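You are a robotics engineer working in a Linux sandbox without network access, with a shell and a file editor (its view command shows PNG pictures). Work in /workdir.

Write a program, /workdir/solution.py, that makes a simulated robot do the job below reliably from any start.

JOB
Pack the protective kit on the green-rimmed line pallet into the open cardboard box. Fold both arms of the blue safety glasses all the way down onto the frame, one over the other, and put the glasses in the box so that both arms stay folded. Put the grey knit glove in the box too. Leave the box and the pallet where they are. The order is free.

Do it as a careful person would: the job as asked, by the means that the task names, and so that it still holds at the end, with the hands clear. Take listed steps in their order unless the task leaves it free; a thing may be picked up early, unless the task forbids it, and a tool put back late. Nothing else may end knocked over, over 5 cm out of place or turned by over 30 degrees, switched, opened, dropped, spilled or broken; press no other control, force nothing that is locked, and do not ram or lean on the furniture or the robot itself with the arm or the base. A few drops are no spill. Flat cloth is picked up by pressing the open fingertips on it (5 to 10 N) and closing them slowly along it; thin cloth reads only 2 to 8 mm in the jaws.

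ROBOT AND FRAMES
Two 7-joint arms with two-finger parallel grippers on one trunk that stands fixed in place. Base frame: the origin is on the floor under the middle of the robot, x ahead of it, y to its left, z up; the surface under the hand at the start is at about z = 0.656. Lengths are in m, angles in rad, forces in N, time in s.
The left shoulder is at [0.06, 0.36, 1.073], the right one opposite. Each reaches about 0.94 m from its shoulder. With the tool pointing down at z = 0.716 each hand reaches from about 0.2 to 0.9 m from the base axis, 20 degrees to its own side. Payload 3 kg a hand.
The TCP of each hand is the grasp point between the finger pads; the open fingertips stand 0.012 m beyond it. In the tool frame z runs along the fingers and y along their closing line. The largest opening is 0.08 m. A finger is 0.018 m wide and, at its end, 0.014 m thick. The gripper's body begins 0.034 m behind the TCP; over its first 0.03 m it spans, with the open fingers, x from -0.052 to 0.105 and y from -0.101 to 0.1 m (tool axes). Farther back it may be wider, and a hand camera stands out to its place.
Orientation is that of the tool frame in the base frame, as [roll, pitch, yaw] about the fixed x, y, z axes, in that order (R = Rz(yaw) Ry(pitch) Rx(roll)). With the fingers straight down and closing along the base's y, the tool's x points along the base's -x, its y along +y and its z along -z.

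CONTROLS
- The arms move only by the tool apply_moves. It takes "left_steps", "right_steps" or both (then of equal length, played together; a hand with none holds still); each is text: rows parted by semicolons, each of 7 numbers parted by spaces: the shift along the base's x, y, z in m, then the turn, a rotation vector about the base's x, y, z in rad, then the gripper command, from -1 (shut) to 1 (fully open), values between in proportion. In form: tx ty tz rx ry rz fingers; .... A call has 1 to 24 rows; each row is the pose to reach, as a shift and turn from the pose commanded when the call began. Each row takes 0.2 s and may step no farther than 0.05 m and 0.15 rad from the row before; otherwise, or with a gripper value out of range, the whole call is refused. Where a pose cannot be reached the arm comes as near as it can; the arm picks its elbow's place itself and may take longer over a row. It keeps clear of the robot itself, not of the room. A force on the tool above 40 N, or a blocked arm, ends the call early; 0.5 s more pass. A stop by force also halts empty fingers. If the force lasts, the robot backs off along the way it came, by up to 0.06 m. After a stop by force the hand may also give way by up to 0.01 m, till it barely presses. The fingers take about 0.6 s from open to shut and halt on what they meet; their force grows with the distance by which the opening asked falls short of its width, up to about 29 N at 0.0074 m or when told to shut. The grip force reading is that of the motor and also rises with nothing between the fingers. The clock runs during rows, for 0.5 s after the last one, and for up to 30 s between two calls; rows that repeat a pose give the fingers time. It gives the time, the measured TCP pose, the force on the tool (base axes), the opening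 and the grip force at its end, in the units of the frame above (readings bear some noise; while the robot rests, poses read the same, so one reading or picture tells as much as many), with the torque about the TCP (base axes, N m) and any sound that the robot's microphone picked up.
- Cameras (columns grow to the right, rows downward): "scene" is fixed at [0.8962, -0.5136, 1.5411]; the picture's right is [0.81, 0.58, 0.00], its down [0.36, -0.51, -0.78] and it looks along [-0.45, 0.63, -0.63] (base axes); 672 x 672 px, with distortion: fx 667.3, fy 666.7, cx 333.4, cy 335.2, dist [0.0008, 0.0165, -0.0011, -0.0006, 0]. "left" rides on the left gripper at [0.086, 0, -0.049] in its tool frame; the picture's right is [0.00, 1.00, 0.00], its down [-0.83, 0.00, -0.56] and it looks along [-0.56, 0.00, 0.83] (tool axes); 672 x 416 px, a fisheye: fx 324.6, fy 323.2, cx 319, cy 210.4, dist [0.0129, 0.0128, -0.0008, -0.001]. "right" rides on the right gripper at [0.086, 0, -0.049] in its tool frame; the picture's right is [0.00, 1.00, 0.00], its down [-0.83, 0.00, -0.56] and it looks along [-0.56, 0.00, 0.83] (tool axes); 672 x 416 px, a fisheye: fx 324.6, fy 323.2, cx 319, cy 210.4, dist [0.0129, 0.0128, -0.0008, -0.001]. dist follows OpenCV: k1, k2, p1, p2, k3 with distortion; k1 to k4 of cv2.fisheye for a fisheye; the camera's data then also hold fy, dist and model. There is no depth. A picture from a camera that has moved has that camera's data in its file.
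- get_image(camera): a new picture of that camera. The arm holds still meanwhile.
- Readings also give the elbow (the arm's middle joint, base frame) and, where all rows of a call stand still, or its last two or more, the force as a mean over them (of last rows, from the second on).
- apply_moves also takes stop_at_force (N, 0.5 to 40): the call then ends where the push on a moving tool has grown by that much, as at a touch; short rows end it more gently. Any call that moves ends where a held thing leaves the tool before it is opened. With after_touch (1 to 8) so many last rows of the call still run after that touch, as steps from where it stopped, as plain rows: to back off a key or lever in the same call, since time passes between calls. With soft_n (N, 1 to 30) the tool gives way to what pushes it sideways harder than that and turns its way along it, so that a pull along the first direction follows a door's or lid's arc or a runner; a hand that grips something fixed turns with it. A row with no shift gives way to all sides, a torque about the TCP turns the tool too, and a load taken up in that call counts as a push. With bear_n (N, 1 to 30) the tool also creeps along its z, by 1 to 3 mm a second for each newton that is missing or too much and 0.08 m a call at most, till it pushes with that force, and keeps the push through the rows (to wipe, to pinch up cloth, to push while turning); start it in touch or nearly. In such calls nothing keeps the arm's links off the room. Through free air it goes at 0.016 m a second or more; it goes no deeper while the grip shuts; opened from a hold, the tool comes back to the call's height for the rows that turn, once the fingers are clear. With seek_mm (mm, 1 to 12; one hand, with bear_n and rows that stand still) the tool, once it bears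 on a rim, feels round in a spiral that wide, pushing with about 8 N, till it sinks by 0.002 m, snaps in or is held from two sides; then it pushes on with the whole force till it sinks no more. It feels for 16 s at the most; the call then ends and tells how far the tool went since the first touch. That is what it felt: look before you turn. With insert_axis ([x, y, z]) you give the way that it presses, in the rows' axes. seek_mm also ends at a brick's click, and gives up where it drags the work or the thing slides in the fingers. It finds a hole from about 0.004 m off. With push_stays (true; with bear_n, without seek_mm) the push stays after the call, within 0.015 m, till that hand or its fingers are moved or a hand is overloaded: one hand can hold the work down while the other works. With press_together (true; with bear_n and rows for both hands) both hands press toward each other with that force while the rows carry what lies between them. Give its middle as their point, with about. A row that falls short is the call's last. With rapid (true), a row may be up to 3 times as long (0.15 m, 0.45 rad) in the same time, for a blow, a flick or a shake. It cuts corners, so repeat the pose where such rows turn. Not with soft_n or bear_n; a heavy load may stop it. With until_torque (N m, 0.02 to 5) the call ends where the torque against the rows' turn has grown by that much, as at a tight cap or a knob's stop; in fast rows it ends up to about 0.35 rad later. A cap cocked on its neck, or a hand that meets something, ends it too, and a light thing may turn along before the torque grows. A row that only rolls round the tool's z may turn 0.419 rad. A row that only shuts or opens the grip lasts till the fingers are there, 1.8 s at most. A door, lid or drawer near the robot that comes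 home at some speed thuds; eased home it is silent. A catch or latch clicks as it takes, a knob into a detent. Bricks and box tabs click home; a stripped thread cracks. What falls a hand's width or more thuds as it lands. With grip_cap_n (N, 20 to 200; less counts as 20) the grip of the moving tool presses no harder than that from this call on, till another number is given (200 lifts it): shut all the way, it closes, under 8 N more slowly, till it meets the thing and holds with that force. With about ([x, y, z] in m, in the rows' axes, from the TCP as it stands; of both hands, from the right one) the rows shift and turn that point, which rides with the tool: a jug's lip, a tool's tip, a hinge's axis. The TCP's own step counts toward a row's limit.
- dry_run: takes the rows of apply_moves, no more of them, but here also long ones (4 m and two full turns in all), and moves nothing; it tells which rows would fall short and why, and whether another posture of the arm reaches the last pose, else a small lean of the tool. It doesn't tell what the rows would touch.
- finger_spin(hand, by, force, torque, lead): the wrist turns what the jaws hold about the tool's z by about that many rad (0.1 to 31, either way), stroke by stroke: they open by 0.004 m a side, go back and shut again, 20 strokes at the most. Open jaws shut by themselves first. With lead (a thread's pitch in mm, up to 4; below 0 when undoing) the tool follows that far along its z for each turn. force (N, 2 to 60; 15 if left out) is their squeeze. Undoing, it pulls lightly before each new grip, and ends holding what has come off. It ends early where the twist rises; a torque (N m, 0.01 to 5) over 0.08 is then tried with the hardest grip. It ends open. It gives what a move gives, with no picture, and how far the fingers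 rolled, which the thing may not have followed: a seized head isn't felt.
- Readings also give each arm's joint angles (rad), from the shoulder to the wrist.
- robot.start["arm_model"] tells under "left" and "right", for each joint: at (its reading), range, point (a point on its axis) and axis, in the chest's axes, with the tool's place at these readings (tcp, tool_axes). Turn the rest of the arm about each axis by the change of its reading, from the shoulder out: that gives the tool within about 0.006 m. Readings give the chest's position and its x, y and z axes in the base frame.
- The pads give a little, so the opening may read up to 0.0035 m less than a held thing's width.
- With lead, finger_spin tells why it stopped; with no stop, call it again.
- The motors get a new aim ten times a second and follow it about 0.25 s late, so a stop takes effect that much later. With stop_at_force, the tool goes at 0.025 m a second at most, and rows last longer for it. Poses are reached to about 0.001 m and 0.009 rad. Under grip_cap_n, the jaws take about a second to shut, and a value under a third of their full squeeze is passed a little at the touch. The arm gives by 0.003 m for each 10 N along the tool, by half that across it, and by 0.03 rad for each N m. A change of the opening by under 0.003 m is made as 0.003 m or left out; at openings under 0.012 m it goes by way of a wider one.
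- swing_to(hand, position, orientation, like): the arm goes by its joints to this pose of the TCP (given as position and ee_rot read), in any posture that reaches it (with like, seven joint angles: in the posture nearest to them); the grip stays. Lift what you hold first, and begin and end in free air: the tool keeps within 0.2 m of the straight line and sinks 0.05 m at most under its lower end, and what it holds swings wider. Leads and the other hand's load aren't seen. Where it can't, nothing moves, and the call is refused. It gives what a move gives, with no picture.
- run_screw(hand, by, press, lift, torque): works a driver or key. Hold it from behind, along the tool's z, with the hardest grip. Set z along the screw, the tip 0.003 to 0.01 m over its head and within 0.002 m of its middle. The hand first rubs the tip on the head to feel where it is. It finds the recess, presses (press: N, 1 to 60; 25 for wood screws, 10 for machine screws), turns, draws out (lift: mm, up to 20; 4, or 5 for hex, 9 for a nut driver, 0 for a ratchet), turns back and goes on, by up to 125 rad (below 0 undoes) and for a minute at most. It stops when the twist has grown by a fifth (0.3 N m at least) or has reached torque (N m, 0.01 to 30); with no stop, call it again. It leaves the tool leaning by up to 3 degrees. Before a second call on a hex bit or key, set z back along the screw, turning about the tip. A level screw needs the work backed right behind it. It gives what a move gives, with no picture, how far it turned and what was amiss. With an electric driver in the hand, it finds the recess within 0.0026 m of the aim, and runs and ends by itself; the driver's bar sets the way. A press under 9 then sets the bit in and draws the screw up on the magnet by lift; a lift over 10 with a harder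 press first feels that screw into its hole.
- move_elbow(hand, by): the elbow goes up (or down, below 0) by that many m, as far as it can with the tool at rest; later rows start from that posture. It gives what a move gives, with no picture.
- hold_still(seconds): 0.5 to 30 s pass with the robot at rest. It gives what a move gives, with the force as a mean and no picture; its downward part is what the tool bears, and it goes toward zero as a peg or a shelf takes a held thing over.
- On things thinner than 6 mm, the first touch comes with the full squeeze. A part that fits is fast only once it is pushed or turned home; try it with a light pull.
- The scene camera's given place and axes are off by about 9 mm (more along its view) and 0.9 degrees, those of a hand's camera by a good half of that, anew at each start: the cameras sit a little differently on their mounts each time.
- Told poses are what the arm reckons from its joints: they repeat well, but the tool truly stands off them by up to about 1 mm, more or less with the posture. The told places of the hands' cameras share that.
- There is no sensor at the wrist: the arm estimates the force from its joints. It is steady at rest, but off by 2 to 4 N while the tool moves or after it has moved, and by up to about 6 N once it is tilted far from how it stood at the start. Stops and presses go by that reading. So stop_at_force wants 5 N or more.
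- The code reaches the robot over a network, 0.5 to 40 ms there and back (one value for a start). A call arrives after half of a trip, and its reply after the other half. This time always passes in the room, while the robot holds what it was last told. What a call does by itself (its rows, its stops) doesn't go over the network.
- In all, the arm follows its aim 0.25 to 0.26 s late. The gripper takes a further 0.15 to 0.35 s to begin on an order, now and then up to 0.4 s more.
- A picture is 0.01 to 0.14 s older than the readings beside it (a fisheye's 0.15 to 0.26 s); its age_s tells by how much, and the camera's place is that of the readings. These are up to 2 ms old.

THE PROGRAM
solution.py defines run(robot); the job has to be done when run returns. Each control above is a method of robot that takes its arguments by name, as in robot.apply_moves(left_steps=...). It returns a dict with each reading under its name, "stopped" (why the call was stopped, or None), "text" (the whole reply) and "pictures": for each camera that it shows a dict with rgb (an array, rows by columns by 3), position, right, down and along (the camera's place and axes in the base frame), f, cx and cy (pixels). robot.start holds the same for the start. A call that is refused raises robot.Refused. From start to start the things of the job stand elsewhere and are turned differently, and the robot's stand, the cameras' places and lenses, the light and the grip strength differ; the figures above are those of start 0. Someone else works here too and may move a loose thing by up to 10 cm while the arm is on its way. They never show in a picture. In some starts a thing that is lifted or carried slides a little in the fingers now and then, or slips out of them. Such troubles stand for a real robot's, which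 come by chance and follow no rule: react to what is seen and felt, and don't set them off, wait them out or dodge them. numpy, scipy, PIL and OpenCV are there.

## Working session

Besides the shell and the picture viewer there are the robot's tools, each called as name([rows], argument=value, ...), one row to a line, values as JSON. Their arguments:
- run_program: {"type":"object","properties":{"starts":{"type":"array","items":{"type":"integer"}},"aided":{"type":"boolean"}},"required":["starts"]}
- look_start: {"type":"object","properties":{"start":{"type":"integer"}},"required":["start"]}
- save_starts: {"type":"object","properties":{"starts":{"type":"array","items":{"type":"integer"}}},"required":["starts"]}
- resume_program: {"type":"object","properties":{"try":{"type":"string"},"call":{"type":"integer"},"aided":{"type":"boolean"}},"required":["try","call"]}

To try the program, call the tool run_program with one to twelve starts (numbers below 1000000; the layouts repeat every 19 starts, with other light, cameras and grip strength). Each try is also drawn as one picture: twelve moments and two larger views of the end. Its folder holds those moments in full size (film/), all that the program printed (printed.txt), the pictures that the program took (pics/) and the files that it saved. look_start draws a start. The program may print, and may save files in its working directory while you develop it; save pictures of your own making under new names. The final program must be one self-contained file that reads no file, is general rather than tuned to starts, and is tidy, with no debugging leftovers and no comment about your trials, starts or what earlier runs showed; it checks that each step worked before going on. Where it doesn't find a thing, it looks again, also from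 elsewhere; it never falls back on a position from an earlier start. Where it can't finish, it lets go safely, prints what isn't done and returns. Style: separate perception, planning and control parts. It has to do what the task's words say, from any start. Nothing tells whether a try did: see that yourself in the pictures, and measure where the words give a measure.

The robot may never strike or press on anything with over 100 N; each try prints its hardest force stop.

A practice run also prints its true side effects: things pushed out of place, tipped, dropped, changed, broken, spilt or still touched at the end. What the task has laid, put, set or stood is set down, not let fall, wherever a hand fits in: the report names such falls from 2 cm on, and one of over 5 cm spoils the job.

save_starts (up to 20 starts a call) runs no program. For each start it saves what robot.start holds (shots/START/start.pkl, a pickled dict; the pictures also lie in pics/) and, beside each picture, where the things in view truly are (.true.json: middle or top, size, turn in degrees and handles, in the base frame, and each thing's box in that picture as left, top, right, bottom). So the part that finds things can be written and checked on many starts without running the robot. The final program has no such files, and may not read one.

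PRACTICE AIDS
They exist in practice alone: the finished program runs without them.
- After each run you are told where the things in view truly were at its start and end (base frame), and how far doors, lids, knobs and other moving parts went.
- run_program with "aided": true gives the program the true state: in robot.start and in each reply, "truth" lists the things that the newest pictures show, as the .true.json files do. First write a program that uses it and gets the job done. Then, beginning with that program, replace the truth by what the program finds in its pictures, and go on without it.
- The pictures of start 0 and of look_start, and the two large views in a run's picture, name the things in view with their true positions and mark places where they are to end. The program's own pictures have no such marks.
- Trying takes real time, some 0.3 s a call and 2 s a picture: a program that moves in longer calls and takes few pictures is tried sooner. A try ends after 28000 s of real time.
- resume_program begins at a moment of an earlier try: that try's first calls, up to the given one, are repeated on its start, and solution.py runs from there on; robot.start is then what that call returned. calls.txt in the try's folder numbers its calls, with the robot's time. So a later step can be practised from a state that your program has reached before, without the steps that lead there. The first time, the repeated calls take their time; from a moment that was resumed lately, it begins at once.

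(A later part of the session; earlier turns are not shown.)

```bash
cd /workdir && ls -la . dev && wc -l dev/*.py
```

```text
.:
total 44
drwxr-xr-x  8 agent agent 4096 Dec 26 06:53 .
drwxr-xr-x 22 root  root  4096 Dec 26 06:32 ..
drwxr-xr-x  2 agent agent 4096 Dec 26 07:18 dev
drwxr-xr-x  2 agent agent 4096 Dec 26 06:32 pics
drwxr-xr-x  7 agent agent 4096 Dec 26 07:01 runs
drwxr-xr-x 21 agent agent 4096 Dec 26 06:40 shots
-rw-r--r--  1 agent agent 5416 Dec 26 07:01 solution.py
drwxr-xr-x  3 agent agent 4096 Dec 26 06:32 start0
drwxr-xr-x  2 agent agent 4096 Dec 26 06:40 tmp

dev:
total 120
drwxr-xr-x 2 agent agent  4096 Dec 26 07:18 .
drwxr-xr-x 8 agent agent  4096 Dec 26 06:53 ..
-rw-r--r-- 1 agent agent  2322 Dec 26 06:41 base0.py
-rw-r--r-- 1 agent agent   358 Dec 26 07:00 common.py
-rw-r--r-- 1 agent agent  1028 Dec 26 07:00 feas.py
-rw-r--r-- 1 agent agent  2862 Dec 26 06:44 fit0.py
-rw-r--r-- 1 agent agent  1784 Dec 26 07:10 fit1.py
-rw-r--r-- 1 agent agent  1188 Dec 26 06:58 iktest.py
-rw-r--r-- 1 agent agent   518 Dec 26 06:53 kin0.py
-rw-r--r-- 1 agent agent   747 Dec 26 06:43 mont.py
-rw-r--r-- 1 agent agent  2461 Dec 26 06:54 ov0.py
-rw-r--r-- 1 agent agent  4822 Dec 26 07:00 p1_geometry.py
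-rw-r--r-- 1 agent agent  3555 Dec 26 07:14 p1b_things.py
-rw-r--r-- 1 agent agent  6530 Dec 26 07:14 p2a_view.py
-rw-r--r-- 1 agent agent 14429 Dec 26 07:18 p2b_find.py
-rw-r--r-- 1 agent agent  6586 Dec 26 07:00 p3a_arm.py
-rw-r--r-- 1 agent agent 16325 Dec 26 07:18 p3b_plans.py
-rw-r--r-- 1 agent agent  1572 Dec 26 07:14 t_col.py
-rw-r--r-- 1 agent agent   810 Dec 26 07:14 t_mask.py
-rw-r--r-- 1 agent agent  1707 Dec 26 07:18 t_plan.py
-rw-r--r-- 1 agent agent   920 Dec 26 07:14 t_start.py
   44 dev/base0.py
    8 dev/common.py
   16 dev/feas.py
   55 dev/fit0.py
   28 dev/fit1.py
   20 dev/iktest.py
   12 dev/kin0.py
   13 dev/mont.py
   36 dev/ov0.py
  129 dev/p1_geometry.py
   90 dev/p1b_things.py
  145 dev/p2a_view.py
  299 dev/p2b_find.py
  119 dev/p3a_arm.py
  289 dev/p3b_plans.py
   19 dev/t_col.py
   13 dev/t_mask.py
   17 dev/t_plan.py
   12 dev/t_start.py
 1364 total
```

```bash
cd /workdir && cat dev/p1_geometry.py dev/p1b_things.py dev/p2a_view.py
```

```text
"""Fold the safety glasses and pack them, with the knit glove, into the open box.

The file has five parts: geometry, perception, planning, control and the job itself.
Lengths are in metres, angles in radians, and poses in the robot's base frame.
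"""
from dataclasses import dataclass, field, replace
from itertools import product

import cv2
import numpy as np
from scipy.optimize import least_squares
from scipy.spatial import cKDTree
from scipy.spatial.transform import Rotation

# ======================================================================================
# Geometry: the shapes of the things and of the hand
# ======================================================================================

X, Y, Z = np.eye(3)
HANDS = ("right", "left")
FULL_OPENING = 0.08
FINGERTIP = 0.012                           # the fingertips stand this far beyond the TCP
CAMERA_IN_TOOL = np.array([0.086, 0.0, -0.049])
CAMERA_PITCH = 0.595                        # the hand camera's lean from the tool's z

BOX_HEIGHT = 0.240
BOX_FLOOR = 0.006                           # thickness of the box's bottom
BOX_INNER = np.array([0.183, 0.138])        # half sizes
BOX_RIM = np.array([0.194, 0.149])
BOX_FLAPS = np.array([0.204, 0.159])
BOX_FLAP_HEIGHT = 0.105                     # lower edge of the flaps that hang outside


def unit(v):
    v = np.asarray(v, float)
    return v / np.linalg.norm(v, axis=-1, keepdims=True)


def turn(vector):
    """Rotation matrix of a rotation vector."""
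    return Rotation.from_rotvec(vector).as_matrix()


def turn_between(start, end):
    """Rotation vector that takes one orientation to another."""
    return Rotation.from_matrix(end @ np.swapaxes(start, -1, -2)).as_rotvec()


def heading(angle):
    return np.array([np.cos(angle), np.sin(angle), 0.0])


def azimuth(v):
    return np.arctan2(v[..., 1], v[..., 0])


def wrap(angle):
    return (angle + np.pi) % (2 * np.pi) - np.pi


def tool_down(yaw, lean=0.0, toward=0.0):
    """Tool pointing down, its camera facing `yaw`, the wrist leaning by `lean` to `toward`."""
    upright = turn(Z * yaw) @ np.diag([-1.0, 1.0, -1.0])
    return turn(np.cross(Z, heading(toward)) * lean) @ upright


def resample(points, step):
    """Evenly spaced points along a polyline."""
    points = np.asarray(points, float)
    length = np.r_[0, np.cumsum(np.linalg.norm(np.diff(points, axis=0), axis=1))]
    at = np.linspace(0, length[-1], int(np.ceil(length[-1] / step)) + 1)
    return np.column_stack([np.interp(at, length, column) for column in points.T])


def rectangle_distance(points, half):
    """Signed distance of 2D points from a centred rectangle."""
    gap = np.abs(points) - half
    return np.linalg.norm(np.maximum(gap, 0), axis=-1) + np.minimum(gap.max(axis=-1), 0)


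@dataclass
class Box:
    """The open box: the middle of its underside and the heading of its long side."""
    origin: np.ndarray
    yaw: float

    @property
    def rim(self):
        return self.origin[2] + BOX_HEIGHT

    @property
    def floor(self):
        return self.origin[2] + BOX_FLOOR

    def local(self, points):
        return (np.asarray(points) - self.origin) @ turn(Z * self.yaw)

    def world(self, points):
        return np.asarray(points) @ turn(Z * self.yaw).T + self.origin

    def corners(self, half, height):
        return self.world([[a * half[0], b * half[1], height] for a, b in ((1, 1), (-1, 1), (-1, -1), (1, -1))])

    def hull(self):
        return np.vstack([self.corners(BOX_RIM, BOX_HEIGHT), self.corners(BOX_FLAPS, BOX_FLAP_HEIGHT),
                          self.corners(BOX_RIM - 0.005, 0.0)])

    def contains(self, points, margin=0.0):
        local = self.local(points)
        return (rectangle_distance(local[..., :2], BOX_INNER) < -margin) & (local[..., 2] < BOX_HEIGHT)

    def wall_distance(self, points):
        local = self.local(points)
        flat = np.maximum(rectangle_distance(local[..., :2], BOX_FLAPS),
                          -rectangle_distance(local[..., :2], BOX_INNER))
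        above = local[..., 2] - BOX_HEIGHT
        return np.hypot(np.maximum(flat, 0), np.maximum(above, 0)) + np.minimum(np.maximum(flat, above), 0)

    def hides(self, eye, points):
        """Whether a wall stands between the eye and each point."""
        eye, points = self.local(eye), self.local(points)
        hidden = np.zeros(points.shape[:-1], bool)
        for axis, side in product((0, 1), (-1, 1)):
            span = points[..., axis] - eye[..., axis]
            share = (side * BOX_RIM[axis] - eye[..., axis]) / np.where(np.abs(span) < 1e-9, 1e-9, span)
            hit = eye + share[..., None] * (points - eye)
            hidden |= ((share > 0) & (share < 1) & (hit[..., 2] < BOX_HEIGHT)
                       & (np.abs(hit[..., 1 - axis]) < BOX_FLAPS[1 - axis]))
        return hidden


# The glasses' own frame: u runs from the left hinge to the right one, v from the lens's
# lower edge to the brow bar, and w from the front of the lens towards the ears.
LEFT_ARM, RIGHT_ARM = 0, 1
HINGES = np.array([[-0.072, 0.0155, 0.041], [0.072, 0.0225, 0.041]])
FOLD_STOP = np.radians(88)
ROD_RADIUS = 0.0035
HALF_BROW = np.array([[0.020, 0.020, 0.005], [0.038, 0.020, 0.0076], [0.050, 0.020, 0.0143],
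                      [0.060, 0.020, 0.0235], [0.067, 0.020, 0.0345], [0.0695, 0.020, 0.041]])
BROW = np.vstack([HALF_BROW[::-1] * [-1, 1, 1], HALF_BROW])
LENS_EDGES = np.vstack([BROW * [1, 0, 1] + [0, v, -0.005] for v in (-0.0225, 0.0225)])
# One arm, as (distance from the hinge, bend inward, bend along v).
ARM_SHAPE = np.array([[0.0, 0.003, 0.0], [0.035, 0.002, -0.0005], [0.070, 0.002, -0.0016],
                      [0.085, 0.0034, -0.0035], [0.098, 0.0056, -0.0096], [0.113, 0.0098, -0.024]])

# The glove's own frame: x runs from the middle of the hem to the fingers, y to the thumb.
GLOVE_OUTLINE = 0.001 * np.array([
    (0, 29), (57, 30), (65, 38), (73, 58), (85, 71), (104, 81), (110, 79), (114, 71), (101, 60), (91, 47),
    (98, 42), (127, 51), (155, 60), (166, 58), (166, 46), (139, 31), (166, 28), (177, 21), (175, 12),
    (153, 2), (174, -4), (180, -12), (175, -20), (145, -25), (166, -41), (168, -50), (158, -53),
    (128, -45), (98, -40), (68, -37), (51, -30), (1, -29)])
GLOVE_THICKNESS = 0.028
GLOVE_HEM_HEIGHT = 0.016


@dataclass
class Thing:
    """A loose thing's pose."""
    origin: np.ndarray
    axes: np.ndarray

    def world(self, points):
        return np.asarray(points) @ self.axes.T + self.origin

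    @property
    def yaw(self):
        return azimuth(self.axes[:, 0])


@dataclass
class Glasses(Thing):
    folds: np.ndarray = field(default_factory=lambda: np.zeros(2))

    @staticmethod
    def arm_axes(arm, fold):
        """Rows: along the arm, inward from it, and along its hinge, in the glasses' frame."""
        side = np.sign(HINGES[arm, 0])
        return np.array([[-side * np.sin(fold), 0, np.cos(fold)], [-side * np.cos(fold), 0, -np.sin(fold)], Y])

    def arm(self, arm, fold=None):
        fold = self.folds[arm] if fold is None else fold
        return self.world(HINGES[arm] + ARM_SHAPE @ self.arm_axes(arm, fold))

    def rods(self):
        """The blue parts as polylines: left arm, right arm, brow bar."""
        return [self.arm(LEFT_ARM), self.arm(RIGHT_ARM), self.world(BROW)]

    def points(self):
        return np.vstack([resample(rod, 0.008) for rod in self.rods()] + [self.world(LENS_EDGES)])

    @property
    def middle(self):
        return self.world([0, 0, 0.025])

    @property
    def lowest(self):
        arms = np.vstack([self.arm(LEFT_ARM), self.arm(RIGHT_ARM)])
        return min(self.world(LENS_EDGES)[:, 2].min(), arms[:, 2].min() - ROD_RADIUS)

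    @property
    def lens_down(self):
        return self.axes[2, 2] > 0.9


@dataclass
class Glove(Thing):
    thumb: int = 1      # +1 with the thumb on the left of the fingers' direction, else -1

    def outline(self):
        flat = resample(np.vstack([GLOVE_OUTLINE, GLOVE_OUTLINE[:1]]), 0.012)
        return np.column_stack([flat[:, 0], flat[:, 1] * self.thumb, np.full(len(flat), GLOVE_HEM_HEIGHT)])

    def points(self):
        palm = [(x, y, GLOVE_THICKNESS) for x in np.arange(0.01, 0.16, 0.02) for y in (-0.015, 0.015)]
        return self.world(np.vstack([self.outline(), palm]))

    @property
    def middle(self):
        return self.world([0.085, 0.005 * self.thumb, GLOVE_HEM_HEIGHT])


# ======================================================================================
# Perception: cameras, colour masks, and model fits for the box, glasses, glove and pallet
# ======================================================================================

class Camera:
    """What is learned about one camera: its colour balance and the error of its mount."""

    def __init__(self, picture):
        self.mount = np.zeros(6)    # shift, then turn, in the camera's own axes
        self.gains = self._white_balance(np.asarray(picture["rgb"], float).reshape(-1, 3))

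    @staticmethod
    def _white_balance(colours):
        """Channel gains that make the light, nearly colourless parts of a picture grey."""
        colours = colours[(colours.max(axis=1) < 250) & (colours.min(axis=1) > 0.7 * colours.max(axis=1))]
        light = np.log(colours[colours.sum(axis=1) >= np.percentile(colours.sum(axis=1), 80)] + 1)
        return np.exp(-np.median(light - light.mean(axis=1, keepdims=True), axis=0))


class View:
    """One picture, colour-balanced, with the place and lens of its camera."""

    def __init__(self, camera, picture, opening=FULL_OPENING):
        self.camera, self.opening = camera, opening
        self.rgb = (np.asarray(picture["rgb"]) * camera.gains).astype(np.float32)
        self.hue, self.saturation, self.value = cv2.split(cv2.cvtColor(self.rgb / 255, cv2.COLOR_RGB2HSV))
        self.told_position = np.array(picture["position"], float)
        self.told_axes = Rotation.from_matrix(
            np.column_stack([picture["right"], picture["down"], picture["along"]])).as_matrix()
        self.matrix = np.array([[picture["f"], 0, picture["cx"]], [0, picture["fy"], picture["cy"]], [0, 0, 1.0]])
        self.dist = np.array(picture["dist"], float)
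        self.fisheye = picture["model"] == "fisheye"

    def pose(self, mount=None):
        mount = self.camera.mount if mount is None else mount
        return self.told_position + self.told_axes @ mount[:3], self.told_axes @ turn(mount[3:])

    @property
    def eye(self):
        return self.pose()[0]

    def project(self, points):
        eye, axes = self.pose()
        x, y, z = np.moveaxis((np.asarray(points) - eye) @ axes, -1, 0)
        k = self.dist
        if self.fisheye:
            radius = np.hypot(x, y) + 1e-12
            angle = np.minimum(np.arctan2(radius, z), 1.6)
            scale = angle * np.polyval([k[3], k[2], k[1], k[0], 1], angle ** 2) / radius
            x, y = x * scale, y * scale
        else:
            x, y = np.clip(x / np.maximum(z, 1e-3), -2, 2), np.clip(y / np.maximum(z, 1e-3), -2, 2)
            square = x * x + y * y
            scale = np.polyval([k[4], k[1], k[0], 1], square)
            x, y = (x * scale + 2 * k[2] * x * y + k[3] * (square + 2 * x * x),
                    y * scale + 2 * k[3] * x * y + k[2] * (square + 2 * y * y))
        return np.stack([x, y], axis=-1) * self.matrix.diagonal()[:2] + self.matrix[:2, 2]

    def bearings(self, pixels):
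        """Unit rays through these pixels, in the camera's own axes."""
        pixels = np.asarray(pixels, float).reshape(-1, 1, 2)
        if not len(pixels):
            return np.zeros((0, 3))
        undistort = cv2.fisheye.undistortPoints if self.fisheye else cv2.undistortPoints
        flat = undistort(pixels, self.matrix, self.dist).reshape(-1, 2)
        return unit(np.column_stack([flat, np.ones(len(flat))]))

    def rays(self, pixels):
        return self.bearings(pixels) @ self.pose()[1].T

    def on_plane(self, pixels, height):
        """Where the pixels' rays meet a level plane; far away for those that never do."""
        rays = self.rays(pixels)
        return self.eye + rays * ((height - self.eye[2]) / np.minimum(rays[:, 2], -1e-3))[:, None]

    def usable(self, pixels):
        """Whether the pixels lie in the picture, and not on the hand that carries the camera."""
        x, y = np.moveaxis(pixels, -1, 0)
        rows, columns = self.rgb.shape[:2]
        inside = (x > 3) & (x < columns - 4) & (y > 3) & (y < rows - 4)
        if not self.fisheye:
            return inside
        x, y = (x - self.matrix[0, 2]) / self.matrix[0, 0], (y - self.matrix[1, 2]) / self.matrix[1, 1]
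        return inside & clear_of_hand(x, y, self.opening)

    def sample(self, image, points):
        """The image's values where the points show."""
        x, y = np.moveaxis(np.rint(self.project(points)).astype(int), -1, 0)
        return image[np.clip(y, 0, image.shape[0] - 1), np.clip(x, 0, image.shape[1] - 1)]

    def sees(self, points, box=None):
        seen = self.usable(self.project(points))
        return seen if box is None else seen & ~box.hides(self.eye, points)


def clear_of_hand(x, y, opening):
    """Whether a hand camera has a free view at these angles to the right and down."""
    gap = np.arctan(opening / 2 / 0.1) - 0.08
    on_finger = (y > 0.19) & (np.abs(x) > gap) & (np.abs(x) < gap + 0.30 + 0.9 * (y - 0.19))
    return (np.hypot(x, y) < 1.02) & (y < 0.50) & ~on_finger


def colour_mask(view, hues, saturation, chroma):
    return ((view.hue > hues[0]) & (view.hue < hues[1]) & (view.saturation > saturation)
            & (view.saturation * view.value > chroma))


def closed(mask, size=3):
    return cv2.morphologyEx(mask.astype(np.uint8), cv2.MORPH_CLOSE, np.ones((size, size), np.uint8)) > 0


def pixels_of(mask):
    return np.argwhere(mask)[:, ::-1].astype(float)


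def thinned(rows, count):
    """At most `count` of the rows, spread over all of them."""
    return rows[np.random.default_rng(0).permutation(len(rows))[:count]]


def frame_mask(view):
    """The deep blue of the glasses."""
    return closed(colour_mask(view, (227, 258), 0.45, 0.11))


def cuff_mask(view):
    """The lighter blue of the glove's hem."""
    return colour_mask(view, (205, 227), 0.40, 0.09)


def cardboard_mask(view):
    return closed(colour_mask(view, (18, 55), 0.25, 0.05), 5)


def ray_offsets(eye, rays, starts, ends):
    """Each ray's distance from the nearest of the segments."""
    start, span = starts - eye, ends - starts
    start_along, span_along = rays @ start.T, rays @ span.T
    product_across = (start * span).sum(axis=1) - start_along * span_along
    span_across = (span * span).sum(axis=1) - span_along ** 2
    share = np.clip(-product_across / (span_across + 1e-12), 0, 1)
    square = (start * start).sum(axis=1) - start_along ** 2 + 2 * share * product_across + share ** 2 * span_across
    return np.sqrt(np.maximum(square.min(axis=1), 0))
```

```bash
cd /workdir && cat dev/p2b_find.py
```

```text
def softened(residuals, scale):
    """Residuals whose squares grow only slowly beyond `scale`, so that strays count little."""
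    return np.sign(residuals) * scale * np.sqrt(np.log1p((residuals / scale) ** 2))


def within_reach(points):
    return (points[..., 0] > 0.18) & (np.hypot(points[..., 0], points[..., 1]) < 1.15)


def densest_spot(points, radius):
    """The middle of the largest cluster of points, or None if there are hardly any."""
    points = thinned(points[within_reach(points)], 1500)
    if len(points) < 8:
        return None
    members = max(cKDTree(points).query_ball_point(points, radius), key=len)
    return points[members].mean(axis=0) if len(members) >= 8 else None


def spot_colour(views, mask_of, height, radius):
    """Roughly where most of a colour lies on a level plane."""
    return densest_spot(np.vstack([v.on_plane(pixels_of(mask_of(v)), height) for v in views]), radius)


# ---- the box ----

def box_outline(view, near):
    """Pixels on the outline of the patches of cardboard that lie around the place `near`."""
    count, labels, stats, middles = cv2.connectedComponentsWithStats(cardboard_mask(view).astype(np.uint8))
    off = np.linalg.norm(view.on_plane(middles, near[2]) - near, axis=1)
    patches = [i for i in range(1, count) if stats[i, cv2.CC_STAT_AREA] > 1200 and off[i] < 0.4]
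    contours, _ = cv2.findContours(np.isin(labels, patches).astype(np.uint8), cv2.RETR_EXTERNAL,
                                   cv2.CHAIN_APPROX_NONE)
    pixels = np.vstack([c[:, 0] for c in contours] + [np.zeros((0, 2))])
    return pixels[view.usable(pixels)][::4]


def silhouette_gaps(box, eye, rays):
    """How far each ray passes outside the box's silhouette, measured level with the rim."""
    def level(directions):
        return directions[:, :2] * ((box.rim - eye[2]) / np.minimum(directions[:, 2], -1e-3))[:, None]
    corners = level(box.hull() - eye)
    corners = corners[cv2.convexHull(corners.astype(np.float32), returnPoints=False)[:, 0]]
    edges = unit(np.roll(corners, -1, axis=0) - corners)
    outward = np.column_stack([edges[:, 1], -edges[:, 0]])
    return (level(rays) @ outward.T - (corners * outward).sum(axis=1)).max(axis=1)


def box_match(view, box):
    """The share of the cardboard's outline that lies on the box's silhouette; None if too little shows."""
    outline = box_outline(view, box.origin + Z * 0.6 * BOX_HEIGHT)
    if len(outline) < 60 or view.eye[2] < box.rim + 0.05:
        return None
    return np.mean(np.abs(silhouette_gaps(box, view.eye, view.rays(outline))) < 0.008)


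def fit_box(views, near, table, tolerance):
    """The box standing on `table` whose silhouette best fits the views, or None."""
    above = np.array([near[0], near[1], table + 0.6 * BOX_HEIGHT])
    sights = [(v.eye, v.rays(box_outline(v, above))) for v in views if v.eye[2] > table + BOX_HEIGHT + 0.05]
    sights = [(eye, rays) for eye, rays in sights if len(rays) > 30]
    if not sights:
        return None

    def as_box(x):
        return Box(np.array([x[0], x[1], table]), x[2])

    def gaps(x):
        return np.concatenate([silhouette_gaps(as_box(x), eye, rays) for eye, rays in sights])

    fits = []
    for yaw in np.arange(6) * np.pi / 6:
        x = np.array([near[0], near[1], yaw])
        for scale in (0.05, 0.015, tolerance):
            fit = least_squares(lambda x: softened(gaps(x), scale), x, x_scale=[0.01, 0.01, 0.05], max_nfev=20)
            x = fit.x
        fits.append(fit)
    x = min(fits, key=lambda fit: fit.cost).x
    return as_box(x) if np.mean(np.abs(gaps(x)) < 2 * tolerance) > 0.4 else None


# ---- the glasses ----

MOUNT_SPREAD = np.array([0.005] * 3 + [0.01] * 3)
RESTING_WAYS = [turn(X * angle) for angle in (0, np.pi / 2, -np.pi / 2, np.pi)]


def frame_bearings(view, near, count=350):
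    """Bearings of the deep blue pixels whose rays pass close to the place `near`."""
    bearings = view.bearings(pixels_of(frame_mask(view)))
    eye, axes = view.pose()
    toward = (near - eye) @ axes
    close = (np.linalg.norm(np.cross(bearings, toward), axis=1) < 0.19) & (bearings @ toward > 0)
    return thinned(bearings[close], count)


def rod_offsets(glasses, eye, rays):
    rods = glasses.rods()
    return ray_offsets(eye, rays, np.vstack([rod[:-1] for rod in rods]), np.vstack([rod[1:] for rod in rods]))


def fit_glasses(views, guess, support, support_spread=0.002, calibrate=(), scales=(0.015, 0.004)):
    """Refine the glasses' pose and folds. Also fits the mounts of the cameras in `calibrate`.

    Returns the glasses and the fitted mounts.
    """
    sights = [(view, frame_bearings(view, guess.middle)) for view in views]
    sights = [(view, bearings) for view, bearings in sights if len(bearings) > 20]

    def unpack(x):
        mounts = {camera: x[8 + 6 * i:14 + 6 * i] for i, camera in enumerate(calibrate)}
        return Glasses(guess.origin + x[:3], turn(x[3:6]) @ guess.axes, x[6:8]), mounts

    def residuals(x, scale):
        glasses, mounts = unpack(x)
        parts = [softened(np.r_[(glasses.lowest - support) / support_spread, x[3:5] / 0.02], 1.5),
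                 x[:3] / 0.05, (x[6:8] - guess.folds) / 1.0]
        parts += [mount / MOUNT_SPREAD for mount in mounts.values()]
        for view, bearings in sights:
            eye, axes = view.pose(mounts.get(view.camera))
            offsets = rod_offsets(glasses, eye, bearings @ axes.T)
            parts.append(softened(offsets, scale) * 4000 / np.sqrt(len(offsets)))
        return np.concatenate(parts)

    x = np.concatenate([np.zeros(6), np.clip(guess.folds, 0, FOLD_STOP)] + [c.mount for c in calibrate])
    low, high = np.full(len(x), -np.inf), np.full(len(x), np.inf)
    low[6:8], high[6:8] = -0.04, FOLD_STOP + 0.04
    size = np.r_[[0.005] * 3, [0.05] * 5, np.tile(MOUNT_SPREAD, len(calibrate))]
    for scale in scales:
        x = least_squares(residuals, x, bounds=(low, high), x_scale=size, args=(scale,), max_nfev=25, ftol=1e-4).x
    return unpack(x)


def glasses_match(view, glasses, box, slack=0.002):
    """From 0 to 1: how well the blue in the view and the modelled rods cover each other.

    None if the view shows too little of the place to tell.
    """
    points = np.vstack([resample(rod, 0.004) for rod in glasses.rods()])
    points = points[view.sees(points, box)]
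    if len(points) < 20:
        return None
    rays = frame_bearings(view, glasses.middle) @ view.pose()[1].T
    if len(rays) < 10:
        return 0.0
    explained = np.mean(rod_offsets(glasses, view.eye, rays) < ROD_RADIUS + slack + 0.001)
    to_blue = cv2.distanceTransform((~frame_mask(view)).astype(np.uint8), cv2.DIST_L2, 3)
    pixel = np.linalg.norm(points - view.eye, axis=1) / view.matrix[0, 0]
    return min(explained, np.mean(view.sample(to_blue, points) * pixel <= slack))


def guess_glasses(view, near, support, count):
    """The likeliest poses of glasses that rest on `support` around the place `near`."""
    rays = frame_bearings(view, near, 80) @ view.pose()[1].T
    if len(rays) < 20:
        return []
    sight, guesses = rays.mean(axis=0), []
    for way, folds in product(RESTING_WAYS, product((0, FOLD_STOP / 2, FOLD_STOP), repeat=2)):
        shape = Glasses(np.zeros(3), way, np.array(folds))
        points = np.vstack([resample(rod, 0.01) for rod in shape.rods()])
        scored = []
        for yaw in np.arange(24) * np.pi / 12:
            spin = turn(Z * yaw)
            origin = np.array([*view.eye[:2], support - shape.lowest])
            for _ in range(3):
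                offsets = points @ spin.T + origin - view.eye
                seen = unit(offsets)
                mean = np.average(seen, axis=0, weights=np.linalg.norm(offsets, axis=1) ** -2.0)
                origin = origin + offsets[:, 2].mean() * (sight / sight[2] - mean / mean[2])
            apart = np.sqrt(np.maximum(2 - 2 * rays @ unit(points @ spin.T + origin - view.eye).T, 0))
            scored.append((apart.min(axis=0).mean() + apart.min(axis=1).mean(),
                           Glasses(origin, spin @ way, shape.folds)))
        guesses += sorted(scored, key=lambda pair: pair[0])[:2]
    return [glasses for _, glasses in sorted(guesses, key=lambda pair: pair[0])[:count]]


def worst_match(views, glasses, box, slack=0.002):
    matches = [glasses_match(view, glasses, box, slack) for view in views]
    return min((m for m in matches if m is not None), default=0.0)


def search_glasses(views, near, support, box, support_spread=0.002, slack=0.002):
    """Find the glasses around `near`, however they lie. Returns them and their match."""
    best = None, 0.0
    for guess in guess_glasses(views[-1], near, support, 10):
        glasses, _ = fit_glasses(views, guess, support, support_spread)
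        match = worst_match(views, glasses, box, slack)
        if match > best[1] + 0.01:
            best = glasses, match
    return best


# ---- the glove ----

def glove_probes():
    """Points just inside the glove's outline and points just outside it, in its own frame."""
    grid = np.array(list(product(np.arange(-0.014, 0.195, 0.003), np.arange(-0.068, 0.097, 0.003))))
    outline = (GLOVE_OUTLINE * 1000).astype(np.float32)
    depth = np.array([cv2.pointPolygonTest(outline, tuple(p * 1000), True) for p in grid])
    beyond_hem = grid[:, 0] > 0.009
    return grid[(depth > 0.5) & (depth < 8) & beyond_hem], grid[(depth < -0.5) & (depth > -8) & beyond_hem]


GLOVE_INSIDE, GLOVE_OUTSIDE = glove_probes()


def find_hems(view, height):
    """Patches of the hem's blue that have the hem's length, as (middle, direction) on a plane."""
    count, labels = cv2.connectedComponents(closed(cuff_mask(view) & ~frame_mask(view), 5).astype(np.uint8))
    hems = []
    for label in np.flatnonzero(np.bincount(labels.ravel(), minlength=count) >= 15)[1:]:
        points = view.on_plane(pixels_of(labels == label), height)
        middle = points.mean(axis=0)
        along = np.linalg.svd(points - middle, full_matrices=False)[2][0]
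        if within_reach(middle) and 0.035 < np.ptp(points @ along) < 0.085:
            hems.append((middle, along))
    return hems


def knit_likeness(view, sample):
    """For each pixel, from 0 to 1, how like the colour at the points `sample` it is."""
    logs = np.log(cv2.GaussianBlur(view.rgb, (0, 0), 0.8) + 4)
    difference = logs - np.median(view.sample(logs, sample), axis=0)
    brightness = difference.mean(axis=2)
    tint = np.linalg.norm(difference - brightness[..., None], axis=2)
    return np.exp(-(brightness / 0.5) ** 2 - (tint / 0.13) ** 2)


def fit_glove(view, hem, yaw, thumb, support, box):
    """Lay the glove's outline on the view, starting from its hem. Returns it and its contrast."""
    def spread(x, flat):
        flat = np.column_stack([flat[:, 0], flat[:, 1] * thumb, np.zeros(len(flat))])
        return flat @ turn(Z * x[2]).T + [x[0], x[1], hem[2]]

    x = np.array([*(hem - 0.003 * heading(yaw))[:2], yaw])
    likeness = knit_likeness(view, spread(x, np.array(list(product((0.02, 0.04, 0.06, 0.08), (-0.012, 0, 0.012))))))
    inside, outside = (flat[view.sees(spread(x, flat), box)] for flat in (GLOVE_INSIDE, GLOVE_OUTSIDE))
    if len(inside) < 0.4 * len(GLOVE_INSIDE) or len(outside) < 0.4 * len(GLOVE_OUTSIDE):
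        return None, 0.0

    def contrast(x):
        return view.sample(likeness, spread(x, inside)).mean() - view.sample(likeness, spread(x, outside)).mean()

    def merit(x):
        return contrast(x) - 0.02 * (np.linalg.norm(x[:2] + 0.003 * heading(x[2])[:2] - hem[:2]) / 0.004) ** 2

    for size in (0.004, 0.004, 0.002, 0.001):
        x = max((x + np.array(step) * [size, size, 15 * size] for step in product((-1, 0, 1), repeat=3)), key=merit)
    return Glove(np.array([x[0], x[1], support]), turn(Z * x[2]), thumb), contrast(x)


def find_glove(view, table, box):
    """The glove lying flat on the pallet or on the box's floor, or None."""
    best = None, 0.2
    for support, in_box in ((table, False), (box.floor, True)):
        for hem, along in find_hems(view, support + GLOVE_HEM_HEIGHT):
            if box.contains(hem) != in_box or box.hides(view.eye, hem):
                continue
            for side, thumb in product((-1, 1), repeat=2):
                found = fit_glove(view, hem, azimuth(along) + side * np.pi / 2, thumb, support, box)
                best = max(best, found, key=lambda pair: pair[1])
    return best[0]


# ---- the pallet ----

def clutter_mask(view):
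    """Whatever stands out from the pallet's dark top: its rim, the rollers, small parts."""
    around = cv2.medianBlur(np.clip(view.value * 255, 0, 255).astype(np.uint8), 31) / 255
    light = (view.value > 1.5 * around + 0.07) | (view.value > 0.6) | colour_mask(view, (135, 180), 0.35, 0.08)
    _, labels, stats, _ = cv2.connectedComponentsWithStats(closed(light).astype(np.uint8))
    longest = stats[:, [cv2.CC_STAT_WIDTH, cv2.CC_STAT_HEIGHT]].max(axis=1)
    return light & (longest[labels] > 10)


class BareTop:
    """A map of the pallet's top around a place: how far each spot is from the rim or any thing."""
    CELL, CELLS = 0.003, 360

    def __init__(self, views, around, table, box):
        self.corner = np.array([around[0], around[1], table]) - (X + Y) * self.CELL * self.CELLS / 2
        cells = self.corner + self.CELL * np.moveaxis(np.indices((self.CELLS, self.CELLS, 1)), 0, -1)[:, :, 0]
        seen, taken = np.zeros((2, self.CELLS, self.CELLS), bool)
        for view in views:
            screens = cv2.dilate((frame_mask(view) | cardboard_mask(view)).astype(np.uint8), np.ones((7, 7), np.uint8))
            shown = view.sees(cells, box) & (view.sample(screens, cells) == 0)
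            shown &= np.linalg.norm(cells - view.eye, axis=-1) < 0.62
            seen |= shown
            taken |= shown & view.sample(clutter_mask(view), cells)
        from_box = rectangle_distance(box.local(cells)[..., :2], BOX_FLAPS)
        room = cv2.distanceTransform((seen & ~taken & (from_box > 0)).astype(np.uint8), cv2.DIST_L2, 5) * self.CELL
        _, regions = cv2.connectedComponents((room > 0.012).astype(np.uint8))
        pallet = np.bincount(regions[(from_box < 0.2) & (regions > 0)], minlength=2)[1:].argmax() + 1
        self.room = room * (regions == pallet)

    def room_at(self, points):
        index = np.clip(np.rint((points - self.corner)[..., :2] / self.CELL).astype(int), 0, self.CELLS - 1)
        return self.room[index[..., 0], index[..., 1]]
```

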